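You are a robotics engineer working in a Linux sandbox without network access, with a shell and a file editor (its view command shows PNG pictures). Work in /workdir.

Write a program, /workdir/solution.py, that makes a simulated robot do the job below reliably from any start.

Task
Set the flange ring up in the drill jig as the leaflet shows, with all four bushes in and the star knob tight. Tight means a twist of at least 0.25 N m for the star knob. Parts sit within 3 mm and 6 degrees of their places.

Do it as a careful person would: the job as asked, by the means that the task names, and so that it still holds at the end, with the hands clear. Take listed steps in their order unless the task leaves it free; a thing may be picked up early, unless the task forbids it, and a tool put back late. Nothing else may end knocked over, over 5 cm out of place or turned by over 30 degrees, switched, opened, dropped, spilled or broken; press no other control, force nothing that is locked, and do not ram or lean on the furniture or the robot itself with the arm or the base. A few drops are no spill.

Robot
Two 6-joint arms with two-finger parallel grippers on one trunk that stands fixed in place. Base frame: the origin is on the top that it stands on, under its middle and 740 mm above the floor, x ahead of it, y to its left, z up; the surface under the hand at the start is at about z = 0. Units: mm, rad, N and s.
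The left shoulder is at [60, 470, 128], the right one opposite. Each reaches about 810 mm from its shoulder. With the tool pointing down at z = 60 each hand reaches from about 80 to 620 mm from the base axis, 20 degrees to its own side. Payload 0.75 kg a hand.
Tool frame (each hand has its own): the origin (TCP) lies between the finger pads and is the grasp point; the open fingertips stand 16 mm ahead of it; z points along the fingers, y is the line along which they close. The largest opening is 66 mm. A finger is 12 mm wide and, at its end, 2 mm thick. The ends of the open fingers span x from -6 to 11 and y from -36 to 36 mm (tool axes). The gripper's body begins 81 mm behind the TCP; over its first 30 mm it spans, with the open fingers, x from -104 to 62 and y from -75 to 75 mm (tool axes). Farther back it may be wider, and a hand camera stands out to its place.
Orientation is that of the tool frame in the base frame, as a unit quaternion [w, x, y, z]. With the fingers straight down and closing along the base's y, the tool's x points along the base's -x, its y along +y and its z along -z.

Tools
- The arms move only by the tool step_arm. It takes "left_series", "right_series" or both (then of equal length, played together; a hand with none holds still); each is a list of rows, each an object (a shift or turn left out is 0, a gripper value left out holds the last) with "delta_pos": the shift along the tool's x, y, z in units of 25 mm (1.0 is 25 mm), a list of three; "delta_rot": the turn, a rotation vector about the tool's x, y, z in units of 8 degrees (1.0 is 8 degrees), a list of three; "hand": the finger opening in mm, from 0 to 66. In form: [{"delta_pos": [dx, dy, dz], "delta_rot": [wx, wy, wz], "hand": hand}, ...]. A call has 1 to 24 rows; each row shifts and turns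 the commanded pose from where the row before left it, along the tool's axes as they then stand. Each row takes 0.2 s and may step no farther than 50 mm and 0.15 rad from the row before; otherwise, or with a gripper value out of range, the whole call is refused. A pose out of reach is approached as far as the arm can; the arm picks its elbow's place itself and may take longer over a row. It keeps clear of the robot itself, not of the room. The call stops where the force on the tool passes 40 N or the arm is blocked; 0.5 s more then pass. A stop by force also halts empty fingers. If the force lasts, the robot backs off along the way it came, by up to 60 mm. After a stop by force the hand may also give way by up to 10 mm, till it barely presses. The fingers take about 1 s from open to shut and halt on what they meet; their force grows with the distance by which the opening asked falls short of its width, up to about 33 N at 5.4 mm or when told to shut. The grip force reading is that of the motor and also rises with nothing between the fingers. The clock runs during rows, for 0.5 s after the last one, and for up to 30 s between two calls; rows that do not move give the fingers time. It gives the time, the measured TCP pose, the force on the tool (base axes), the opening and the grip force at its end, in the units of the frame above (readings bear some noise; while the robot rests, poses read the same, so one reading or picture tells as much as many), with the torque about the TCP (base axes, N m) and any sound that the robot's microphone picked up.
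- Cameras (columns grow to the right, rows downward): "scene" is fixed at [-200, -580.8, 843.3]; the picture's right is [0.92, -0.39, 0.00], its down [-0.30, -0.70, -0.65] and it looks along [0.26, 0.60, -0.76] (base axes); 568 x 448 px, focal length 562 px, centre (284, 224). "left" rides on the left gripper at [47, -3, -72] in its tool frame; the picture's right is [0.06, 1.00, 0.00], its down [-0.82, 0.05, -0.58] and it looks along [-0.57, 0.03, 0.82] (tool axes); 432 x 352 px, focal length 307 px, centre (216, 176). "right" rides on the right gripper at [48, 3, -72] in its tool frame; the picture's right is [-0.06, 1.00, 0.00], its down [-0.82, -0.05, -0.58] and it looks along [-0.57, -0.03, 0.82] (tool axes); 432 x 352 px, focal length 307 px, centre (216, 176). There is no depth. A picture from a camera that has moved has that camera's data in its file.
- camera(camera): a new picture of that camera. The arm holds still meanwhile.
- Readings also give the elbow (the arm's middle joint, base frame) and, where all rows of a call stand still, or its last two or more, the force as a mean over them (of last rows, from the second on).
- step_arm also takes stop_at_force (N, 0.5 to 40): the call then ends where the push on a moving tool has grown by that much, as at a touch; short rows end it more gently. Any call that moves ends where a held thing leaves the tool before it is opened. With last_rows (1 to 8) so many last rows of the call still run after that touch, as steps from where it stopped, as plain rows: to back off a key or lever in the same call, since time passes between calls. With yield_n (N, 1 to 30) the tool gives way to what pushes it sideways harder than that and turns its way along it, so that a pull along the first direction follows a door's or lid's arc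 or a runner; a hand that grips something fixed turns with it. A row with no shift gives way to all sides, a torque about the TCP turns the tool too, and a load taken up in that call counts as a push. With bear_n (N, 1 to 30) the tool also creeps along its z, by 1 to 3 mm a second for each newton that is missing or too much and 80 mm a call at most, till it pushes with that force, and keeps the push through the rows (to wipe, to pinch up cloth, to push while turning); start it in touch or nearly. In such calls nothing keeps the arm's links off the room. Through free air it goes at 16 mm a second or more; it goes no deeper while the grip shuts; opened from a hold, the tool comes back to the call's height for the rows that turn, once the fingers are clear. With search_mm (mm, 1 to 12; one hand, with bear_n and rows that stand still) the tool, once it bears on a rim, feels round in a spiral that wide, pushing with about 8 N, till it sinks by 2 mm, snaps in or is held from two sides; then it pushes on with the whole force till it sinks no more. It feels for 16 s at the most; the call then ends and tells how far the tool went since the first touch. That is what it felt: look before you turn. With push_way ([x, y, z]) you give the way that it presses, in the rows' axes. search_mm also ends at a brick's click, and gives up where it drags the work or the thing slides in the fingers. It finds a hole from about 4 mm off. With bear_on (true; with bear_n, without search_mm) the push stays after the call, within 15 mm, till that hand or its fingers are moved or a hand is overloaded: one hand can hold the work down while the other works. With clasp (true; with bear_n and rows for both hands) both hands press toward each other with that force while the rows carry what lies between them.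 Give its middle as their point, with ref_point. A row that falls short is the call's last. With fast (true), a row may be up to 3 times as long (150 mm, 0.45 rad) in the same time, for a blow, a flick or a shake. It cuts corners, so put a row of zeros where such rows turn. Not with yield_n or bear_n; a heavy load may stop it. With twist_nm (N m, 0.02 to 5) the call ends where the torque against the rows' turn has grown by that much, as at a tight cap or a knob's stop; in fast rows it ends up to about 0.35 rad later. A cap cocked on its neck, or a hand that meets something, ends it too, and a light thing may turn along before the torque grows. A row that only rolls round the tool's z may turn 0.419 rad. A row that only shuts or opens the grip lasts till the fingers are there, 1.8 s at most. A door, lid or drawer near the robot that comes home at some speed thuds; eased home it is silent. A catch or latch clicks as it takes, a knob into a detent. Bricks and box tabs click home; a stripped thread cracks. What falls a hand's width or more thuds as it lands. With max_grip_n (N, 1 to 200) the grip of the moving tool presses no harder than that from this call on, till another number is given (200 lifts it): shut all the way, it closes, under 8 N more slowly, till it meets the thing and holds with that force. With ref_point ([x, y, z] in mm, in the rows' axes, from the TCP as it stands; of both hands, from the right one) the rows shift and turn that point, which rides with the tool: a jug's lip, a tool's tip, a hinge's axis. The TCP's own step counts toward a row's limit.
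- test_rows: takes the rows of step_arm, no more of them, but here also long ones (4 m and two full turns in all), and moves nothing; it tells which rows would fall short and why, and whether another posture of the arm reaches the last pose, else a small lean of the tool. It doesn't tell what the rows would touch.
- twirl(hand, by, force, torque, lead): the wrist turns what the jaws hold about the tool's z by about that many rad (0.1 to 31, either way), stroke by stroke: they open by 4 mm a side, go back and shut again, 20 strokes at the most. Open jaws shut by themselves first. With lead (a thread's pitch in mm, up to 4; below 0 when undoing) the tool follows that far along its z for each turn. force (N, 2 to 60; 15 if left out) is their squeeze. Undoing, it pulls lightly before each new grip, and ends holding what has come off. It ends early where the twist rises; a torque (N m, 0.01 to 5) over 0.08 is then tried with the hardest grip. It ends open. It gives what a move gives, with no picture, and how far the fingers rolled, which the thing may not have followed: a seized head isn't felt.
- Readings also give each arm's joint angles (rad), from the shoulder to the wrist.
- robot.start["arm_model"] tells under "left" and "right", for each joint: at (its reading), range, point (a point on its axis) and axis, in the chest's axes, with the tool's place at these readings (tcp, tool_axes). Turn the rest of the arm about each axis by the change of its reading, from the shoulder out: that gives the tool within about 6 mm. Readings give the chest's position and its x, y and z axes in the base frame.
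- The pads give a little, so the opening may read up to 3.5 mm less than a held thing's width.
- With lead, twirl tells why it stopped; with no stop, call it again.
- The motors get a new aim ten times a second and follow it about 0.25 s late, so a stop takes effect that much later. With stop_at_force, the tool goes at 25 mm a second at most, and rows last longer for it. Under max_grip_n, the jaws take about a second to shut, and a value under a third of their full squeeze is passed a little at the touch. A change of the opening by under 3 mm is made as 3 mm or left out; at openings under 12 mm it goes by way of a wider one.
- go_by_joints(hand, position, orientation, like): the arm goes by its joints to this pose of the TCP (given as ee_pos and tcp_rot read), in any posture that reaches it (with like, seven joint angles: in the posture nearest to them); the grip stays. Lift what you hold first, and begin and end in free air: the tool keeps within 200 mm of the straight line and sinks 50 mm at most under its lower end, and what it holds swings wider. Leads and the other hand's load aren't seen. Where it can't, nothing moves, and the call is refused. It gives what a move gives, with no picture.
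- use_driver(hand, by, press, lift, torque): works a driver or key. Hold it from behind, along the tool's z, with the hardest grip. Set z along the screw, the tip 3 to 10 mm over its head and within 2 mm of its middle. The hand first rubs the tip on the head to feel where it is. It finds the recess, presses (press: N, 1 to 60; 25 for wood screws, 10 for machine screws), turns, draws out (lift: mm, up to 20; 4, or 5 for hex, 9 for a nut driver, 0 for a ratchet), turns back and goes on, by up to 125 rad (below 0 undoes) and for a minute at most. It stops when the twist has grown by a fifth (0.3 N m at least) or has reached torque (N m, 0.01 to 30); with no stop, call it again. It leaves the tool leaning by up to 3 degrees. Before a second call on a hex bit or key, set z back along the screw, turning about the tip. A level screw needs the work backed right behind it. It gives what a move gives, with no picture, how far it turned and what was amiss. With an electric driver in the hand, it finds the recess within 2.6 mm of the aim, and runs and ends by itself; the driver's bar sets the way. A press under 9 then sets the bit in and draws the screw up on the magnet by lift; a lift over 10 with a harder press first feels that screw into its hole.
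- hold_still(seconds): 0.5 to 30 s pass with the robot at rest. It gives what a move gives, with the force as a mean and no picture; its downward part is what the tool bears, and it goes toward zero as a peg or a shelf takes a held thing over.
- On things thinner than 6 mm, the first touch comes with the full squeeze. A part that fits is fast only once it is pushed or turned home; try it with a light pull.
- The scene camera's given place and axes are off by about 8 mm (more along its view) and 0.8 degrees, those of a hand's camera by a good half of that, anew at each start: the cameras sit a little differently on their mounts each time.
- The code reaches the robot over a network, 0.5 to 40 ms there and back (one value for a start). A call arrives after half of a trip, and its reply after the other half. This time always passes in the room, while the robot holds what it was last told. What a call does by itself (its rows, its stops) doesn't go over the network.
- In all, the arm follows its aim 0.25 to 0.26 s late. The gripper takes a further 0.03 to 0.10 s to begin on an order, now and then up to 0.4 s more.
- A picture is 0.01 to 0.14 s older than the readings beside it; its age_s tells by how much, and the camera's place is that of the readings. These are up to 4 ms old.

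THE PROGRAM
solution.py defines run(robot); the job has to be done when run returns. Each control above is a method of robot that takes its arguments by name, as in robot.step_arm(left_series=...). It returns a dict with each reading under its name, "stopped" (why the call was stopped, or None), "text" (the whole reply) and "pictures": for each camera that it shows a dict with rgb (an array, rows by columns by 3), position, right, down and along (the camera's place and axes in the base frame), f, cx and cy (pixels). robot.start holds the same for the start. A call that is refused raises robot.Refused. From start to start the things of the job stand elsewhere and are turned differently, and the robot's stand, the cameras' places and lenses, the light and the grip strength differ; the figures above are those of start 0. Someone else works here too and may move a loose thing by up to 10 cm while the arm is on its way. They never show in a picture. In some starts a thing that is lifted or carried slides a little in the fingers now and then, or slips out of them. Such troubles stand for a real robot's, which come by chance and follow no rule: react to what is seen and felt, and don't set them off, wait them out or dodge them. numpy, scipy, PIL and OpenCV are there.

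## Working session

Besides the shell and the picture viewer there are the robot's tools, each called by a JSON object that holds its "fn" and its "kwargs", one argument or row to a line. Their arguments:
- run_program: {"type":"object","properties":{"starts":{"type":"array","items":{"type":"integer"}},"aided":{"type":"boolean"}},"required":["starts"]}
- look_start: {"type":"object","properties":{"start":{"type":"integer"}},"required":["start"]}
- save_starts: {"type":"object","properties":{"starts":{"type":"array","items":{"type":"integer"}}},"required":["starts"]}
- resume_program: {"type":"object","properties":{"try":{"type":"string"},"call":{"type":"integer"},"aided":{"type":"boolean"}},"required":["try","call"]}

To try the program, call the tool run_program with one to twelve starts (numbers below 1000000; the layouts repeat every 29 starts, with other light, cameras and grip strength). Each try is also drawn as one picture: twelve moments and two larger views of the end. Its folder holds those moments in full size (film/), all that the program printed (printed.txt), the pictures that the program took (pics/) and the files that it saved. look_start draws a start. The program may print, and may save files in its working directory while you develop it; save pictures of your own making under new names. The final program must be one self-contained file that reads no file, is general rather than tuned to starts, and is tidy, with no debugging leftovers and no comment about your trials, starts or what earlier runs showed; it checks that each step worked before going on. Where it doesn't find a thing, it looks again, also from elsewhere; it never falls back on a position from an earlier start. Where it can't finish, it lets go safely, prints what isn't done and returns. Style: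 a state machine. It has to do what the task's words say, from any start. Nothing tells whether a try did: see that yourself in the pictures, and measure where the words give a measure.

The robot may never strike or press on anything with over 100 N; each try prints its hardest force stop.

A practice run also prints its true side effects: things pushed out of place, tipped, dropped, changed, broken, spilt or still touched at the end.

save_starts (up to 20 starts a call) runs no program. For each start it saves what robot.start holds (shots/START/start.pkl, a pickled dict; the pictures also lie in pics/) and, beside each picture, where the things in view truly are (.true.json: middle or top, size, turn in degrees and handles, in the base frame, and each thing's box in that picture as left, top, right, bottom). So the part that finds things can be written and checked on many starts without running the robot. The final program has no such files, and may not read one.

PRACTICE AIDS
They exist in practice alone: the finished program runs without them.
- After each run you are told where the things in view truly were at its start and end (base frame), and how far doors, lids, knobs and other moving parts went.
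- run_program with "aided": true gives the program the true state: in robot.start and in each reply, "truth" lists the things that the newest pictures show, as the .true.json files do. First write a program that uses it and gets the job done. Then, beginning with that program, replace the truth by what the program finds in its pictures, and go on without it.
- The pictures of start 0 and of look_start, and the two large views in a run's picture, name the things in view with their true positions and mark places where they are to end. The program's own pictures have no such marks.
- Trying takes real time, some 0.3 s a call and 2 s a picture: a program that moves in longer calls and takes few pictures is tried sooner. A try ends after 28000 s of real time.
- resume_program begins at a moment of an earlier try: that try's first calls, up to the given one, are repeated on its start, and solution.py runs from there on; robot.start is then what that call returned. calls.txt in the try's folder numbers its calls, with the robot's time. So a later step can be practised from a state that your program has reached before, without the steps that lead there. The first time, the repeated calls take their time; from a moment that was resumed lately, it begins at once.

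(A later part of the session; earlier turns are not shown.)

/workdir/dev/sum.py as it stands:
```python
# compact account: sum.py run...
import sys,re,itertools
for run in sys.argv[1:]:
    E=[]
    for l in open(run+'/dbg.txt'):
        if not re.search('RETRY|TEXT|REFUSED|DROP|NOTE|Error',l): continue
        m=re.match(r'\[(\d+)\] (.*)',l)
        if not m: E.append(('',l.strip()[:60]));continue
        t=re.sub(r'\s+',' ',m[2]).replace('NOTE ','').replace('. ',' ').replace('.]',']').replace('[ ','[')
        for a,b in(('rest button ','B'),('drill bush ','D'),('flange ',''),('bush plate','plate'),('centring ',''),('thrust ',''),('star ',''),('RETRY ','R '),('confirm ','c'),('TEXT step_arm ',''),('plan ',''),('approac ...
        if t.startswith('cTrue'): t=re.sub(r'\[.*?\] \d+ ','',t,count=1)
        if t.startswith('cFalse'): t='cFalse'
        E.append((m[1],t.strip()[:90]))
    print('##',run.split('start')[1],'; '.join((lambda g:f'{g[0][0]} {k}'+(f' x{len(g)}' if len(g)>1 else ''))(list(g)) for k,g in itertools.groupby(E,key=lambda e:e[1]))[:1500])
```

```bash
cd /workdir; cat > dev/ev.sh <<'E'
cd /workdir; python3 dev/sum.py runs/$1 | sed -E 's/stopped in row [0-9]+ \((left|right) hand\): the held thing left the tool; the commanded pose is now t?h?e? ?/SLIP/g; s/[0-9]+ R [A-Za-z0-9]+ (recover|approach|search); //g; s/(left|right) lean (-?[0-9]+) roll -?[0-9]+ -?[0-9]+ tilt [0-9]+/\2/g' | cut -c${2:-1-700}
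E
chmod +x dev/ev.sh; for s in 2011 1043 2001 2005 2017; do dev/ev.sh 028_start$s; done; dev/ev.sh 028_start2021 1-3000 | grep -o "DROP collar.*" | cut -c1-400
```

```text
## 2011 49 None left OOR: row 5 (row 5: the arm would meet the robot's body; short by 4.0 mm and 0.0 ; 57 None left OOR: row 1 (row 1: the arm would meet the robot's body; short by 12.0 mm and 0.0; 65 None left OOR: row 1 (row 1: the arm would meet the robot's body; short by 11.0 mm and 0.0; 73 None left OOR: row 1 (row 1: the arm would meet the robot's body; short by 11.0 mm and 0.0; 81 None left OOR: row 1 (row 1: the arm would meet the robot's body; short by 11.0 mm and 0.0; 89 None left OOR: row 1 (row 1: the arm would meet the robot's body; short by 10.0 mm and 0.0; 97 None left OOR: row 1 (row 1: the arm would meet the robot's body; short by 12.0 mm and 0.0; 105 None left OOR: row 1 (r
## 1043 50 DROP B1 [286 -239 43]; 77 cTrue B1 [132 -210 54] 1; 98 cFalse x2; 130 cTrue B1 [284 -240 17] 0; 181 coax 5.20; 183 coaxed 0.82; 203 DROP B3 [265 -93 131]; 235 cTrue B3 [279 -133 9] 91; 237 45 detour anyhow; 243 R B3 choose; 245 45 detour anyhow; 297 cTrue B3 [200 -321 8] 89; 306 stopped in row 5 (right hand): the force on the tool passed its limit at 48 N (the reading; 319 stopped in row 1 (right hand): the force on the tool passed its limit at 40 N (the reading; 344 coax 5.60; 346 coaxed 1.87; 370 cTrue boss [213 -264 1] 1; 474 DROP D1 [118 -40 80]; 496 DROP D2 [264 94 133]; 525 cTrue D2 [278 142 26] 90; 527 -90 detour; 552 -90 detour; 576 -90 detour; 599 -90 detour; 623 -90 deto
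## 2001 54 DROP B1 [177 125 131]; 83 cFalse; 102 cTrue B1 [112 182 8] 89; 104 100 detour; 210 DROP B3 [136 26 48]; 239 cTrue B3 [146 -244 39] 40; 251 R B3 choose x14; 393 right give_up lean 16 roll -124 -76 tilt 12 detour anyhow; 393 skipped B3; 442 DROP ring [188 72 123]; 472 cTrue ring [150 58 35] 24; 485 SLIP; 515 cTrue ring [152 62 35] 22; 564 DROP plate [277 -159 49]; 591 cTrue plate [276 -161 0] 0; 638 DROP D1 [219 -82 130]; 673 cTrue D1 [199 -180 10] 90; 716 DROP D2 [180 92 80]; 748 cTrue D2 [184 52 67] 89; 750 90 detour anyhow; 822 DROP D3 [124 90 83]; 843 DROP D4 [124 33 116]; 876 cFalse; 890 cTrue D4 [-66 232 10] 90; 892 100 detour; 961 DROP collar [170 -125 121]; 987 cTrue collar 
## 2005 54 DROP B1 [109 -64 132]; 83 cFalse x6; 169 cTrue B1 [153 -194 55] 70; 190 cFalse x10; 339 cTrue B1 [-115 -422 9] 90; 457 cFalse x16; 701 skipped B1; 708 R B2 plan; 719 DROP B2 [289 -230 49]; 746 cTrue B2 [289 -230 17] 0; 790 DROP B3 [266 -189 134]; 818 cTrue B3 [268 -187 16] 0; 867 cTrue boss [173 -275 1] 1; 883 DROP boss [176 -134 155]; 911 cTrue boss [185 -187 1] 1; 956 DROP ring [112 -71 130]; 982 cTrue ring [150 -64 33] 13; 996 cTrue ring [150 -64 33] 12; 1010 cTrue ring [150 -64 33] 12; 1025 cTrue ring [150 -64 33] 12; 1039 cTrue ring [150 -64 33] 12; 1053 cTrue ring [150 -64 33] 12; 1067 cTrue ring [150 -64 33] 13; 1081 cTrue ring [150 -64 33] 12; 1095 cTrue ring [150 -64 33] 
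## 2017 92 DROP B2 [131 -7 40]; 118 cTrue B2 [141 1 24] 90; 166 DROP B3 [129 -79 40]; 193 cTrue B3 [130 -78 21] 23; 248 cTrue boss [272 32 1] 0; 265 DROP boss [171 -39 152]; 299 cFalse x5
DROP collar [145 47 119]; 608 cTrue collar [145 83 57] 1; 621 cTrue collar [144 82 57] 1; 634 cTrue collar [144 82 56] 1; 647 cTrue collar [145 83 57] 1; 660 cTrue collar [145 83 57] 1; 673 cTrue collar [144 82 56] 1; 686 cTrue collar [144 82 57] 1; 699 cTrue collar [145 83 57] 1; 712 cTrue collar [145 83 57] 1; 725 cTrue collar [144 82 56] 1; 738 cTrue collar [144 83 57] 1; 751 cTrue collar [144 
```

```bash
cd /workdir; ls; ls dev src; wc -l src/*; ls runs | tail -30
```

```text
dev
pics
runs
shots
solution.py
src
start0
tmp
dev:
c1.py
core.py
ed.py
ev.sh
g1.py
g2.py
g3.py
g4.py
g5.py
g6.py
geo.py
h1.py
j1.py
j2.py
j3.py
j4.py
k1.py
k2.py
k3.py
k4.py
k5.py
mk.sh
mk3.sh
mock.py
mont.py
p_drop.py
p_geo.py
p_knob.py
p_lean.py
p_stats.py
pics.py
probe_base.py
r1.py
r2.py
r3.py
replay.py
replay2.py
resnap.py
s1.py
s1all.sh
s2.py
seg.sh
snap.py
sum.py
sum.sh
t1.py
t2.py
t3.py
t4.py
t5.py
tj.py
tr.py
u.py
u0.py
u1.py
u2.py
u3.py
u4.py
u5.py
u6.py
v1.py
v2.py
v3.py
w1.py
w2.py
w3.py
wrap.py

src:
1_geometry.py
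2_vision.py
3_belief.py
4_arm.py
5_job.py
  378 src/1_geometry.py
  315 src/2_vision.py
  305 src/3_belief.py
  297 src/4_arm.py
  585 src/5_job.py
 1880 total
026_start12
026_start14
026_start17
026_start18
026_start19
026_start21
026_start22
026_start23
026_start8
026_start9
027_start1031
027_start1035
027_start1039
027_start1041
027_start1043
027_start1045
027_start1047
027_start1069
027_start1071
027_start2011
028_start1031
028_start1043
028_start2001
028_start2003
028_start2005
028_start2007
028_start2011
028_start2017
028_start2021
028_start2025
```

```bash
cd /workdir; cat src/1_geometry.py src/2_vision.py
```

```text
"""Set the flange ring up in the drill jig, in the order of the leaflet.

Three rest buttons, centring boss, flange ring, bush plate, four drill bushes,
thrust collar and star knob go on one after the other, then the knob is
tightened. Outline models of the parts are fitted to the pictures; one Kalman
filter turns these fits into the places of the parts and into the errors of the
arms' readings. The job itself is the state machine in class Job.

Units: mm, rad, N. Poses are 4 x 4 matrices.
"""
import itertools
from collections import Counter
from contextlib import suppress
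from dataclasses import dataclass
from functools import cache, cached_property

import cv2
import numpy as np
from scipy.ndimage import gaussian_filter1d
from scipy.spatial.transform import Rotation

DEG = np.pi / 180


# ---------------------------------------------------------------- poses

def rot_x(angle):
    c, s = np.cos(angle), np.sin(angle)
    return np.array([[1, 0, 0], [0, c, -s], [0, s, c]])


def rot_y(angle):
    c, s = np.cos(angle), np.sin(angle)
    return np.array([[c, 0, s], [0, 1, 0], [-s, 0, c]])


def rot_z(angle):
    c, s = np.cos(angle), np.sin(angle)
    return np.array([[c, -s, 0], [s, c, 0], [0, 0, 1]])


def make_pose(position=(0, 0, 0), rotation=None):
    pose = np.eye(4)
    pose[:3, 3] = position
    if rotation is not None:
        pose[:3, :3] = rotation
    return pose


def level_pose(x=0.0, y=0.0, z=0.0, yaw=0.0):
    return make_pose((x, y, z), rot_z(yaw))


def raised(pose, height):
    return level_pose(z=height) @ pose


def inverse(pose):
    return make_pose(-pose[:3, :3].T @ pose[:3, 3], pose[:3, :3].T)


def from_twist(twist):
    """Pose for a shift and a rotation vector, six numbers in all."""
    return make_pose(twist[:3], cv2.Rodrigues(np.array(twist[3:], float))[0])


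def to_twist(pose):
    return np.r_[pose[:3, 3], Rotation.from_matrix(pose[:3, :3]).as_rotvec()]


def adjoint(pose):
    """Matrix that carries a small twist out of the pose's own frame."""
    rotation = pose[:3, :3]
    lever = np.cross(pose[:3, 3], rotation.T).T
    return np.block([[rotation, lever], [np.zeros((3, 3)), rotation]])


def transform(pose, points):
    return np.asarray(points) @ pose[:3, :3].T + pose[:3, 3]


def wrap(angle):
    return (angle + np.pi) % (2 * np.pi) - np.pi


def yaw_of(pose):
    """Heading of a level part, or of a hand that points down."""
    return np.arctan2(-pose[0, 1], pose[1, 1])


def tilt_of(pose):
    return np.arccos(np.clip(pose[2, 2], -1, 1))


def spread(across, up, tilt_deg, yaw_deg):
    """Standard deviations of a twist."""
    return np.array([across, across, up, tilt_deg * DEG, tilt_deg * DEG, yaw_deg * DEG])


# ---------------------------------------------------------------- part models

def ring_points(radius, z, count=8, x=0.0, y=0.0):
    angles = np.arange(count) * 2 * np.pi / count
    return np.c_[x + radius * np.cos(angles), y + radius * np.sin(angles), np.full(count, z)]


def edge_samples(start, end, spacing, sure=True):
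    """Rows of point, step along the edge, and whether the edge always shows."""
    start, end = np.array(start, float), np.array(end, float)
    count = max(1, round(np.linalg.norm(end - start) / spacing))
    step = (end - start) / count
    points = start + (np.arange(count)[:, None] + 0.5) * step
    return np.c_[points, np.tile(np.r_[step, sure], (count, 1))]


class Shape:
    """How a part looks: its edges, the upright cylinders it is made of, its colours."""

    def __init__(self, radius, height, period=0.0, tilts_deg=(0,)):
        self.radius, self.height = radius, height
        self.period = period                      # turn after which it looks the same; 0 if round
        self.tilts = np.array(tilts_deg) * DEG    # in which it may come to lie after a fall
        self.edges = np.zeros((0, 7))
        self.walls, self.solids, self.slabs, self.holes, self.patches = [], [], [], [], []

    def add_rim(self, radius, z, x=0.0, y=0.0, sure=True):
        count = int(14 * np.sqrt(radius))
        points = ring_points(radius, z, count, x, y)
        steps = (np.roll(points, -1, 0) - np.roll(points, 1, 0)) / 2
        self.edges = np.r_[self.edges, np.c_[points, steps, np.full(count, sure)]]

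    def add_outline(self, corners, z, sure=True):
        for start, end in zip(corners, np.roll(corners, -1, 0)):
            self.edges = np.r_[self.edges, edge_samples([*start, z], [*end, z], 3.5, sure)]

    def add_slab(self, left, right, half_width, corner, z):
        inner = half_width - corner
        half = [(right, inner), (right - corner, half_width), (left + corner, half_width), (left, inner)]
        self.add_outline(half + [(x, -y) for x, y in half[::-1]], z)
        self.slabs.append((((left + right) / 2, 0, 0), ((right - left) / 2, half_width, z)))

    def add_post(self, radius, low, high, x=0.0, bore=0.0, wall=True):
        self.solids.append((x, radius, bore, low, high))
        if wall:
            self.walls.append((x, radius, low + 1, high - 1))

    def add_patch(self, material, points):
        self.patches.append((material, np.array(points, float)))

    @property
    def material(self):
        return self.patches[0][0]

    @cached_property
    def core(self):
        """Points well inside the part, twelve for each cylinder."""
        return np.vstack([ring_points((radius + bore) / 2, z, 6, x) for x, radius, bore, low, high in self.solids
                          for z in (0.75 * low + 0.25 * high, 0.25 * low + 0.75 * high)])

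    def edges_from(self, eye):
        """All edges, with the cylinders' flanks as they show from this eye point."""
        edges = [self.edges]
        for x, radius, low, high in self.walls:
            distance = np.hypot(eye[0] - x, eye[1])
            if distance > 1.2 * radius:
                for side in (-1, 1):
                    angle = np.arctan2(eye[1], eye[0] - x) + side * np.arccos(radius / distance)
                    foot = x + radius * np.cos(angle), radius * np.sin(angle)
                    edges.append(edge_samples([*foot, low], [*foot, high], 2.5, sure=False))
        return np.vstack(edges)

    def hides(self, points, eye, margin):
        """Which points lie behind the part, if it were wider by the margin."""
        hidden = np.zeros(len(points), bool)
        ray = eye - points
        rise = np.where(abs(ray[:, 2]) < 1e-6, 1e-6, ray[:, 2])
        for x, radius, bore, low, high in self.solids:
            levels = np.array([[low + 0.3], [high - 0.3]])
            enter, leave = np.sort(np.clip((levels - points[:, 2]) / rise, 0, 1), axis=0)
            offset, run = points[:, :2] - (x, 0), ray[:, :2]
            nearest = np.clip(-(offset * run).sum(1) / ((run ** 2).sum(1) + 1e-9), enter, leave)
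            near, first, last = (np.linalg.norm(offset + t[:, None] * run, axis=1)
                                 for t in (nearest, enter, leave))
            hidden |= (leave > enter) & (near < radius + margin) & (np.maximum(first, last) > bore - margin)
        return hidden

    def distance(self, points, widest=np.inf):
        """Rough distance of points from the part, or from its pieces up to a radius; below zero inside."""
        x, radius, bore, low, high = np.array(self.solids).T[..., None]
        out, z = np.hypot(points[:, 0] - x, points[:, 1]), points[:, 2]
        posts = np.max([out - radius, np.where(bore > 0, bore - out, -radius), z - high, low - z], axis=0)
        slabs = [(abs(points - middle) - half).max(1) for middle, half in self.slabs if half[1] < widest]
        return np.min([*np.where(radius < widest, posts, np.inf), *slabs], axis=0)

    def attitudes(self, tilt):
        """Rotations with this tilt that look different from each other."""
        alike = self.period < 2 and np.sin(tilt) < 0.1
        return [rot_z(heading) @ rot_y(tilt) for heading in np.arange(0, self.period + 0.1 if alike else 6, 30 * DEG)]

    def depth(self, tilt):
        """How far the part reaches below its origin when it is tilted."""
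        return max(radius * np.sin(tilt) - z * np.cos(tilt) for _, radius, _, *ends in self.solids for z in ends)


JIG_TOP, STUD_TOP, PIN_X = 16.0, 94.0, 72.0
BUTTON_HOLES = [(42 * np.cos(a * DEG), 42 * np.sin(a * DEG)) for a in (90, 210, 330)]
BUSH_HOLES = [(40 * np.cos(a * DEG), 40 * np.sin(a * DEG)) for a in (45, 135, 225, 315)]
STAND_TOP, STAND_PITCH = 16.0, 48.0
PLATE_TOP = 12.0
PEG_RADIUS, PEG_TILTS = 10, (0, 40, 70, 90, 125, 180)      # of buttons and bushes


def stand_slots(count):
    return (np.arange(count) - (count - 1) / 2) * STAND_PITCH


def jig_shape():
    shape = Shape(100, STUD_TOP, 2 * np.pi)
    shape.add_slab(-63.7, 89.7, 61.7, 7.9, JIG_TOP - 0.1)
    for x, y in BUTTON_HOLES:
        shape.add_rim(4.3, JIG_TOP - 0.3, x, y)
        shape.holes.append(level_pose(x, y, JIG_TOP))
    for x in (0, 26):
        shape.add_post(63, 0, JIG_TOP - 0.5, x, wall=False)
    shape.add_post(5.8, JIG_TOP, 81)
    shape.add_post(4.8, 81, STUD_TOP - 1, wall=False)
    shape.add_rim(4.0, STUD_TOP, sure=False)
    shape.add_post(8.7, JIG_TOP, 42, PIN_X)
    shape.add_rim(8.7, 42, PIN_X, sure=False)
    shape.add_post(4.8, 42, 63, PIN_X)
    shape.add_rim(3.1, 64.6, PIN_X, sure=False)
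    shape.add_patch("iron", [(x, y, JIG_TOP) for x in (-54, -20, 48, 80) for y in (-52, -20, 20, 52)])
    shape.add_patch("bench", [(x, y, 0) for x in (-50, 13, 76) for y in (-80, 80)]
                    + [(x, y, 0) for x in (-82, 108) for y in (-45, 0, 45)])
    return shape


def stand_shape(count):
    end = stand_slots(count)[-1] + 22
    shape = Shape(end, STAND_TOP, np.pi)
    shape.add_slab(-end, end, 22, 5.1, STAND_TOP - 0.2)
    for x in stand_slots(count):
        shape.add_post(22, 0, STAND_TOP - 0.5, x, wall=False)
        shape.holes.append(level_pose(x, 0, STAND_TOP))
    shape.add_patch("wood", [(x, y, STAND_TOP) for x in stand_slots(count - 1) for y in (-14, 0, 14)])
    shape.add_patch("bench", [(x, y, 4) for x in stand_slots(count) for y in (-36, 36)])
    for side in (-1, 1):
        shape.add_patch("wood", [(side * (end - 7), y, STAND_TOP) for y in (-14, 14)])
        shape.add_patch("bench", [(side * (end + 10), y, z) for y in (-12, 0, 12) for z in (0, STAND_TOP)])
    return shape


def button_shape():
    shape = Shape(8, 12, tilts_deg=PEG_TILTS)
    shape.add_post(8, 0, 11.5)
    shape.add_rim(7.9, 11.55)
    shape.add_rim(7.8, 0.3, sure=False)
    shape.add_post(4, -10, 0)
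    shape.add_rim(3.5, -9.7, sure=False)
    shape.add_patch("black", ring_points(4.5, 12))
    return shape


def bush_shape():
    shape = Shape(9, 14, tilts_deg=PEG_TILTS)
    shape.add_post(9, 0, 13.4, bore=4.2)
    shape.add_rim(8.5, 14)
    shape.add_rim(8.8, 0.3, sure=False)
    shape.add_rim(4.0, 14, sure=False)
    shape.add_rim(3.2, 13.1)
    shape.add_post(6, -11, 0, bore=3.2)
    shape.add_rim(5.5, -10.7, sure=False)
    shape.add_rim(3.2, -11)
    shape.add_patch("steel", ring_points(6.2, 14))
    shape.add_patch("dark", ring_points(1, 13.5, 3))
    return shape


def boss_shape():
    shape = Shape(28.5, 50, tilts_deg=(0, 20, 90))
    shape.add_post(28.5, 0, 22.5)
    shape.add_post(26.7, 22.5, 26, wall=False)
    shape.add_post(11.9, 26, 48.5, bore=6.5)
    shape.add_rim(28.5, 22.3, sure=False)
    shape.add_rim(26.7, 26)
    shape.add_rim(10.5, 50)
    shape.add_rim(6.9, 50)
    shape.add_patch("steel", np.r_[ring_points(21, 26), ring_points(9, 50, 4)])
    shape.add_patch("bench", ring_points(46, 10, 12))
    return shape


def flange_shape():
    shape = Shape(51, 16, tilts_deg=(0, 20))
    shape.add_post(51, 0, 15.7, bore=29.3)
    shape.add_rim(50.6, 16)
    shape.add_rim(29.7, 16)
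    shape.add_patch("steel", ring_points(40, 16, 12))
    shape.add_patch("bench", ring_points(66, 6, 12))
    shape.add_patch("bench", ring_points(10, 8, 4))
    return shape


def plate_shape():
    shape = Shape(60, 28, 2 * np.pi)
    flank = np.arccos(40 / PIN_X)
    back, nose = np.linspace(flank, 2 * np.pi - flank, 66), np.linspace(-flank, flank, 10)
    shape.add_outline(np.r_[np.c_[np.cos(back), np.sin(back)] * 53.5,
                            np.c_[np.cos(nose), np.sin(nose)] * 13.5 + (PIN_X, 0)], PLATE_TOP)
    for share in (0, 0.25, 0.5, 0.75, 1):
        shape.add_post(53.5 - 40 * share, 0, PLATE_TOP, PIN_X * share, wall=False)
    for x, y in BUSH_HOLES:
        shape.add_rim(7.25, PLATE_TOP, x, y)
        shape.holes.append(level_pose(x, y, PLATE_TOP))
    shape.add_rim(6.35, PLATE_TOP, PIN_X)
    shape.add_post(17.2, PLATE_TOP, 27, bore=12.5)
    shape.add_rim(17.3, 27.2, sure=False)
    shape.add_rim(12.5, 27.2)
    shape.add_patch("red", [*ring_points(46, PLATE_TOP, 4), *ring_points(27, PLATE_TOP, 4)])
    shape.add_patch("red", [(58, 10, PLATE_TOP), (58, -10, PLATE_TOP), (82, 0, PLATE_TOP)])
    shape.add_patch("bench", [*ring_points(68, 4, 12)[2:11], (70, 36, 4), (70, -36, 4), (100, 0, 4)])
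    return shape


def collar_shape():
    shape = Shape(18, 12, tilts_deg=(0, 25, 55, 85))
    shape.add_post(18, 0, 11.5, bore=7.4)
    shape.add_rim(17.5, 12)
    shape.add_rim(18, 0.5, sure=False)
    shape.add_rim(7.35, 12)
    shape.add_rim(6.3, 10.9, sure=False)
    shape.add_patch("brass", ring_points(12.5, 12))
    shape.add_patch("bench", ring_points(30, 5, 10))
    return shape


def knob_outline(mean=22.45, swing=1.8, count=80):
    angles = np.arange(count) * 2 * np.pi / count
    radii = mean + swing * np.cos(5 * angles) - 0.25 * np.cos(10 * angles)
    return radii[:, None] * np.c_[np.cos(angles), np.sin(angles)]


def knob_shape():
    shape = Shape(24, 28, 2 * np.pi / 5, (0, 45, 85, 180))
    shape.add_post(23, 12, 24.7, wall=False)
    shape.add_post(13, 0, 12, wall=False)
    shape.add_post(19, 24.7, 28, wall=False)
    shape.add_outline(knob_outline(), 24.7)
    shape.add_outline(knob_outline(19.8, 1.57), 28, sure=False)
    shape.add_rim(8.6, 28)
    shape.add_rim(6.3, 28)
    shape.add_patch("black", ring_points(15, 28, 10))
    shape.add_patch("brass", ring_points(7.5, 28))
    shape.add_patch("bench", ring_points(40, 16, 10))
    return shape


def finger_corners(gap, side):
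    """Outline of a finger as the hand camera sees it, from between the fingertips."""
    inner = gap / 2
    corners = np.array([(-26.3, inner + 6, -60), (-4.8, inner, 0), (4.8, inner, 0),
                        (4.8, inner + 2.7, 0), (17.5, inner + 27.2, -60)])
    return corners * (1, side, 1)


def fingers_shape(gap):
    shape = Shape(0, 0)
    for side in (-1, 1):
        far_root, far_tip, near_tip, outer_tip, near_root = finger_corners(gap, side)
        for start, end in ((far_tip, (far_tip + far_root) / 2), (far_tip, near_tip),
                           (outer_tip, (3 * outer_tip + near_root) / 4)):
            samples = edge_samples(start, end, 0.8)[1:-1]
            shape.edges = np.r_[shape.edges, samples]
            inward = (-1.5, 0, 0) if start is outer_tip else (0, 1.5 * side, 0)
            shape.add_patch("finger", samples[::3, :3] + inward)
< truncated lines 376-425 >
..., 0)]
            pixels = self.project(transform(grip_in_camera, corners))
            pixels[0] += 2 * (pixels[0] - pixels[1])
            pixels[-1, 1] = pixels[0, 1]
            outline = [np.rint(pixels).astype(np.int32)]
            cv2.fillPoly(self.usable, outline, 0)
            cv2.polylines(self.usable, outline, True, 0, 7)

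    @cached_property
    def tint(self):
        """Log of red to green, of blue to green and of brightness, less those of the bench."""
        logs = np.log(cv2.GaussianBlur(self.rgb, (0, 0), 0.7) + 8)
        tint = np.dstack([logs[..., 0] - logs[..., 1], logs[..., 2] - logs[..., 1], logs.mean(2)])
        lit = tint[(tint[..., 2] > 3.7) & (tint[..., 1] < 0.25) & (self.usable > 0)]
        if len(lit) > 500:
            greenest = np.median(lit[lit[:, 0] < np.percentile(lit[:, 0], 6) + 0.12], axis=0)
            if self.rig.bench_tint is None or greenest[0] < self.rig.bench_tint[0] + 0.08:
                self.rig.bench_tint = greenest
        return tint if self.rig.bench_tint is None else tint - self.rig.bench_tint

    def likeness(self, material, index):
        """How well the pixels' colours suit a material, from 0 to 1."""
        if material == "finger":
            return soft_step(self.rgb[index].mean(-1), 55, -40)
        red, blue, light = np.moveaxis(self.tint[index], -1, 0)
        if material == "bench":
            return soft_step(red, 0.14, -0.08) * soft_step(abs(blue), 0.17, -0.08)
        if material == "red":
            return soft_step(red + blue, 0.65, 0.3)
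        if material == "brass":
            return soft_step(blue, -0.22, -0.16) * soft_step(red + blue, 0.6, -0.3)
        if material == "dark":
            return soft_step(light, -0.2, -0.5)
        grey = soft_step(red, 0.15, 0.08) * soft_step(red, 0.6, -0.15) * soft_step(blue, -0.27, 0.1)
        if material == "wood":
            return grey * soft_step(light, 0, 0.3) * np.maximum(soft_step(blue, -0.03, -0.06),
                                                                soft_step(light, 0.5, 0.2))
        if material == "black":
            return grey * soft_step(light, -0.1, -0.4)
        if material == "iron":
            return grey * soft_step(blue, 0.02, 0.05) * soft_step(light, -0.7, 0.3)
        return grey * soft_step(blue, -0.06, 0.06) * soft_step(light, -0.45, 0.3)

    def colour_scores(self, shape, poses, unseen=0.4):
        """For each pose in the camera's frame, how well each colour patch is met."""
        scores = []
        for material, points in shape.patches:
            seen = np.einsum("kij,nj->kni", poses[:, :3, :3], points) + poses[:, None, :3, 3]
            index = self.index(self.project(seen))
            scores.append(np.where(self.usable[index], self.likeness(material, index), unseen).mean(1))
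        return np.array(scores).T

    def blobs(self, material, radius):
        """Rays toward patches of a material and about this radius that stand out all round, the clearest first."""
        def blurred(picture, width):
            return cv2.GaussianBlur(picture.astype(np.float32), (0, 0), width)

        grid = bench_grid(radius / 5, 12)
        index = self.index(self.project(transform(inverse(self.camera), grid)))
        tint = self.tint[index] * (2, 2, 1)
        looks = np.dstack([tint, 2 * np.linalg.norm(tint - blurred(tint, 1.5), axis=2)])
        inside, outside = blurred(looks, 2.2), blurred(looks, 1.2)
        contrasts = np.sort([np.linalg.norm(inside - np.roll(outside, shift, (0, 1)), axis=2)
                             for shift in np.rint(ring_points(11, 0, 12)[:, :2]).astype(int)], axis=0)
        scores = blurred((self.likeness(material, index) + 0.03) * self.usable[index], 2.5)
        scores *= contrasts[1:5].mean(0) / (0.25 + contrasts[8:].mean(0))
        scores[blurred(self.usable[index], 1.5) < 0.9] = 0
        scores[(beyond_strip(grid) > -10) & (blurred(self.likeness("bench", index), 9) < 0.35)] = 0
        while scores.max() > 0.05:
            cell = cv2.minMaxLoc(scores)[3]
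            cv2.circle(scores, cell, 9, 0, -1)
            yield grid[cell[::-1]] - self.camera[:3, 3]

    @cached_property
    def edge_maps(self):
        """For eight directions, whether an edge with that normal lies close to a pixel."""
        smooth = cv2.GaussianBlur(self.rgb, (0, 0), 1.0)
        across, down = cv2.Sobel(smooth, -1, 1, 0) / 8, cv2.Sobel(smooth, -1, 0, 1) / 8
        cosine, sine = (across ** 2 - down ** 2).sum(2), 2 * (across * down).sum(2)
        power = np.hypot(cosine, sine) + 1e-6
        strength = soft_step(np.sqrt(power) / (1.5 + 0.02 * smooth.mean(2)), 1.3, 1.6)
        maps = []
        for angle in np.arange(8) * np.pi / 4:
            aligned = soft_step((cosine * np.cos(angle) + sine * np.sin(angle)) / power, 0.7, 0.4)
            near = cv2.GaussianBlur(cv2.dilate(strength * aligned, np.ones((3, 3))), (0, 0), 1.0)
            maps.append(np.where(self.usable, near, 0.3))
        return np.array(maps, np.float32)

    def trace(self, pixels, normals, reach):
        """Edges along each normal: their offsets in pixels and strengths from 0 to 1."""
        offsets = np.arange(-reach - 2, reach + 2.25, 0.5)
        profile = 0
        for shift in (-1, 0, 1):
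            beside = pixels + shift * normals[:, ::-1] * (1, -1)
            grid = (beside[:, None] + offsets[:, None] * normals[:, None]).astype(np.float32)
            profile = profile + cv2.remap(self.rgb, grid, None, cv2.INTER_CUBIC,
                                          borderMode=cv2.BORDER_REPLICATE) / 3
        slope = 2 * np.linalg.norm(gaussian_filter1d(profile, 1.2, axis=1, order=1), axis=2)
        before, middle, after = slope[:, 3:-5], slope[:, 4:-4], slope[:, 5:-3]
        bend = np.minimum(before - 2 * middle + after, -1e-6)
        places = offsets[4:-4] + 0.5 * np.clip(0.5 * (before - after) / bend, -1, 1)
        contrast = np.maximum(middle / (1.5 + 0.02 * profile[:, 4:-4].mean(2)) - 0.5, 0)
        is_peak = (middle >= before) & (middle > after)
        standing_out = middle / (cv2.dilate(middle, np.ones((1, 13))) + 1e-6)
        return places, is_peak * contrast / (contrast + 1) * soft_step(standing_out, 0.3, 0.4)


def stated_camera_pose(picture):
    axes = np.c_[picture["right"], picture["down"], picture["along"]]
    return make_pose(picture["position"], Rotation.from_matrix(axes).as_matrix())


class Match:
    """Fit of a shape's edges to a picture, from a guessed pose in the camera's frame."""

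    EDGE_NOISE = 0.7      # pixels, for each 4 pixels of edge

    def __init__(self, view, shape, guess, covariance, blockers, reaches=(7, 4, 2)):
        self.view, self.shape, self.guess, self.blockers = view, shape, guess, blockers
        self.root = np.linalg.cholesky(covariance + np.diag(spread(0.02, 0.02, 0.01, 0.01) ** 2))
        self.shift = np.zeros(6)      # twist from the guess, in standard deviations
        self.information, self.pull = np.zeros((6, 6)), np.zeros(6)
        self.share = 0.0              # of the sure edges that are in sight
        self.support = 0.0            # of those that are met
        self.quality = 0.0            # how well the edges are met
        self.all_round = 0.0          # the same for the direction of edges that is met worst
        if self.sample():
            self.search_picture()
        for reach in reaches:
            if not self.sample():
                self.support = self.quality = self.all_round = 0.0
                break
            self.refine(reach)
        self.colours = view.colour_scores(shape, self.pose[None], unseen=0.6)[0]

    @property
    def pose(self):
        return self.guess @ from_twist(self.root @ self.shift)

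    @property
    def convincing(self):
        """Steel mirrors the hand or, tipped over, the bench; so a good outline needs no colour."""
        tipped = tilt_of(self.view.camera @ self.pose) > 0.5
        return (self.support > 0.55 and self.share > 0.15 and self.colours[0] > 1.1 - self.support
                or self.support > 0.6 and self.share > 0.5 and self.quality > (0.3 if tipped else 0.5))

    @cached_property
    def merit(self):
        """How well edges and colour agree, for a fit whose place was not known before."""
        index = self.view.index(self.view.project(transform(self.pose, self.shape.core)))
        colour = self.view.likeness(self.shape.material, index).mean()
        return self.all_round * min(self.share + 0.3, 1) * min(colour + 0.4, 1)

    def sample(self):
        """Pick the edge points in sight; note how they move with the pose."""
        pose, view = self.pose, self.view
        eye = inverse(pose)[:3, 3]
        edges = self.shape.edges_from(eye)
        edges = edges[~self.shape.hides(edges[:, :3], eye, -0.4)]
        sure_count = edges[:, 6].sum()
        edges = edges[view.shows(transform(pose, edges[:, :3]))]
        for shape, other in self.blockers:
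            back = inverse(other)
            edges = edges[~shape.hides(transform(back @ pose, edges[:, :3]), back[:3, 3], 0.8)]
        self.share = edges[:, 6].sum() / max(sure_count, 1)
        if edges[:, 6].sum() < 10:
            return False
        points = transform(pose, edges[:, :3])
        self.pixels = view.project(points)
        steps = view.project(transform(pose, edges[:, :3] + edges[:, 3:6])) - self.pixels
        lengths = np.linalg.norm(steps, axis=1) + 1e-9
        self.normals = steps[:, ::-1] * (1, -1) / lengths[:, None]
        self.weights, self.sure = np.minimum(lengths / 4, 1), edges[:, 6]
        moves = [np.broadcast_to(axis, points.shape) for axis in np.eye(3)]
        moves += [np.cross(axis, edges[:, :3]) for axis in np.eye(3)]
        moves = np.einsum("ij,knj->nik", pose[:3, :3], np.array(moves))
        depth = points[:, 2, None, None]
        self.flow = view.focal / depth * (moves[:, :2] - points[:, :2, None] / depth * moves[:, 2:])
        self.slopes = np.einsum("ni,nik->nk", self.normals, self.flow)
        return True

    def trial_shifts(self, step, reach, most):
        """Grid of pose changes, `step` pixels apart, along the directions that show most."""
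        scaled = self.slopes @ self.root * np.sqrt(2 * self.weights / self.weights.sum())[:, None]
        _, gains, directions = np.linalg.svd(scaled, full_matrices=False)
        spans = np.minimum(3 * gains, reach)
        while np.prod(2 * (spans // step) + 1) > most:
            step *= 1.1
        axes = [np.arange(-(span // step), span // step + 1) * step / max(gain, 1e-6)
                for span, gain in zip(spans, gains)]
        return np.stack(np.meshgrid(*axes), -1).reshape(-1, 6) @ directions, step

    def search_picture(self):
        """Where the guess may be many pixels off, try out poses from coarse to fine."""
        reach = 150
        while reach > 4:
            shifts, step = self.trial_shifts(3, reach, 9000)
            if len(shifts) < 20:
                return
            some = slice(None, None, len(self.pixels) // 110 + 1)
            twists = (shifts @ self.root.T).astype(np.float32)
            pixels = self.pixels[some] + np.einsum("nik,hk->hni", self.flow[some], twists, optimize=True)
            facing = np.rint(np.arctan2(*self.normals[some].T[::-1]) * 8 / np.pi).astype(int) % 8
            weights = self.weights[some] * (0.5 + self.sure[some])
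            scores = self.view.edge_maps[(facing, *self.view.index(pixels))] @ weights / weights.sum()
            scores -= 0.008 * ((self.shift + shifts) ** 2).sum(1)
            best = np.argsort(-scores)[:150]
            pose = self.pose
            poses = np.array([pose @ from_twist(twist) for twist in twists[best]])
            colours = self.view.colour_scores(self.shape, poses).mean(1)
            self.shift = self.shift + shifts[best[np.argmax(scores[best] + 0.5 * colours)]]
            reach = 1.5 * step if step > 3.5 and self.sample() else 0

    def refine(self, reach):
        places, strengths = self.view.trace(self.pixels, self.normals, reach)
        slopes, rows = self.slopes @ self.root, np.arange(len(places))
        change = np.zeros(6)
        if reach > 2:
            grid = np.arange(-reach, reach + 0.1, 0.25)
            rewards = (strengths[..., None] * np.exp(-(places[..., None] - grid) ** 2 / (0.3 * reach))).max(1)
            shifts, _ = self.trial_shifts(reach / 6, reach * 0.6, 3000)
            cells = np.clip(np.rint((shifts @ slopes.T + reach) * 4), 0, len(grid) - 1).astype(int)
            scores = rewards[rows, cells] @ self.weights / self.weights.sum()
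            change = shifts[np.argmax(scores - 0.004 * ((self.shift + shifts) ** 2).sum(1))]
        for width in (1.5, 1.0, 0.7, 0.6):
            misses = places - (slopes @ change)[:, None]
            fitness = strengths / (1 + (misses / (1.5 * width)) ** 2) ** 2
            nearest = fitness.argmax(1)
            weights = self.weights * fitness[rows, nearest] / self.EDGE_NOISE ** 2
            found = places[rows, nearest]
            change = np.linalg.solve(slopes.T * weights @ slopes + np.eye(6),
                                     slopes.T @ (weights * found) - self.shift)
        self.shift = self.shift + change
        misses = found - slopes @ change
        self.information = self.slopes.T * weights @ self.slopes
        self.pull = self.slopes.T @ (weights * misses)
        met = (abs(misses) < 1.2) & (strengths[rows, nearest] > 0.25)
        self.support = np.average(met, weights=self.weights * self.sure)
        self.quality = np.average(fitness[rows, nearest], weights=self.weights * (0.5 + self.sure))
        directions = self.normals.T * self.weights * fitness[rows, nearest] @ self.normals
        self.all_round = 2 * np.linalg.eigvalsh(directions)[0] / self.weights.sum()


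def candidates(view, shape, count=3):
    """Level poses on the bench at which the picture has the shape's colours."""
    step = np.clip(shape.radius / 7, 3, 8)
    grid = bench_grid(step, 0).reshape(-1, 3)
    to_camera = inverse(view.camera)
    material, points = shape.patches[0]
    probes = ring_points(np.hypot(*points[:, :2].T).min(), points[0, 2], 6)
    index = view.index(view.project(transform(to_camera, grid[:, None] + probes)))
    grid = grid[(view.likeness(material, index) * view.usable[index]).mean(1) > 0.3]
    if not len(grid):
        return []
    yaws = np.arange(0, shape.period, 9 * DEG) if shape.period > 2 else [0.0]
    scores = []
    for yaw in yaws:
        poses = np.tile(to_camera @ level_pose(yaw=yaw), (len(grid), 1, 1))
        poses[:, :3, 3] = transform(to_camera, grid)
        colours = view.colour_scores(shape, poses)
        scores.append(colours.prod(1) ** (1 / colours.shape[1]))
    scores, found = np.array(scores), []
    while len(found) < count and scores.max() > 0.5:
        turn, place = np.unravel_index(scores.argmax(), scores.shape)
        found.append(level_pose(*grid[place], yaws[turn]))
        scores[:, np.linalg.norm(grid - grid[place], axis=1) < 20] = 0
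    return found
```

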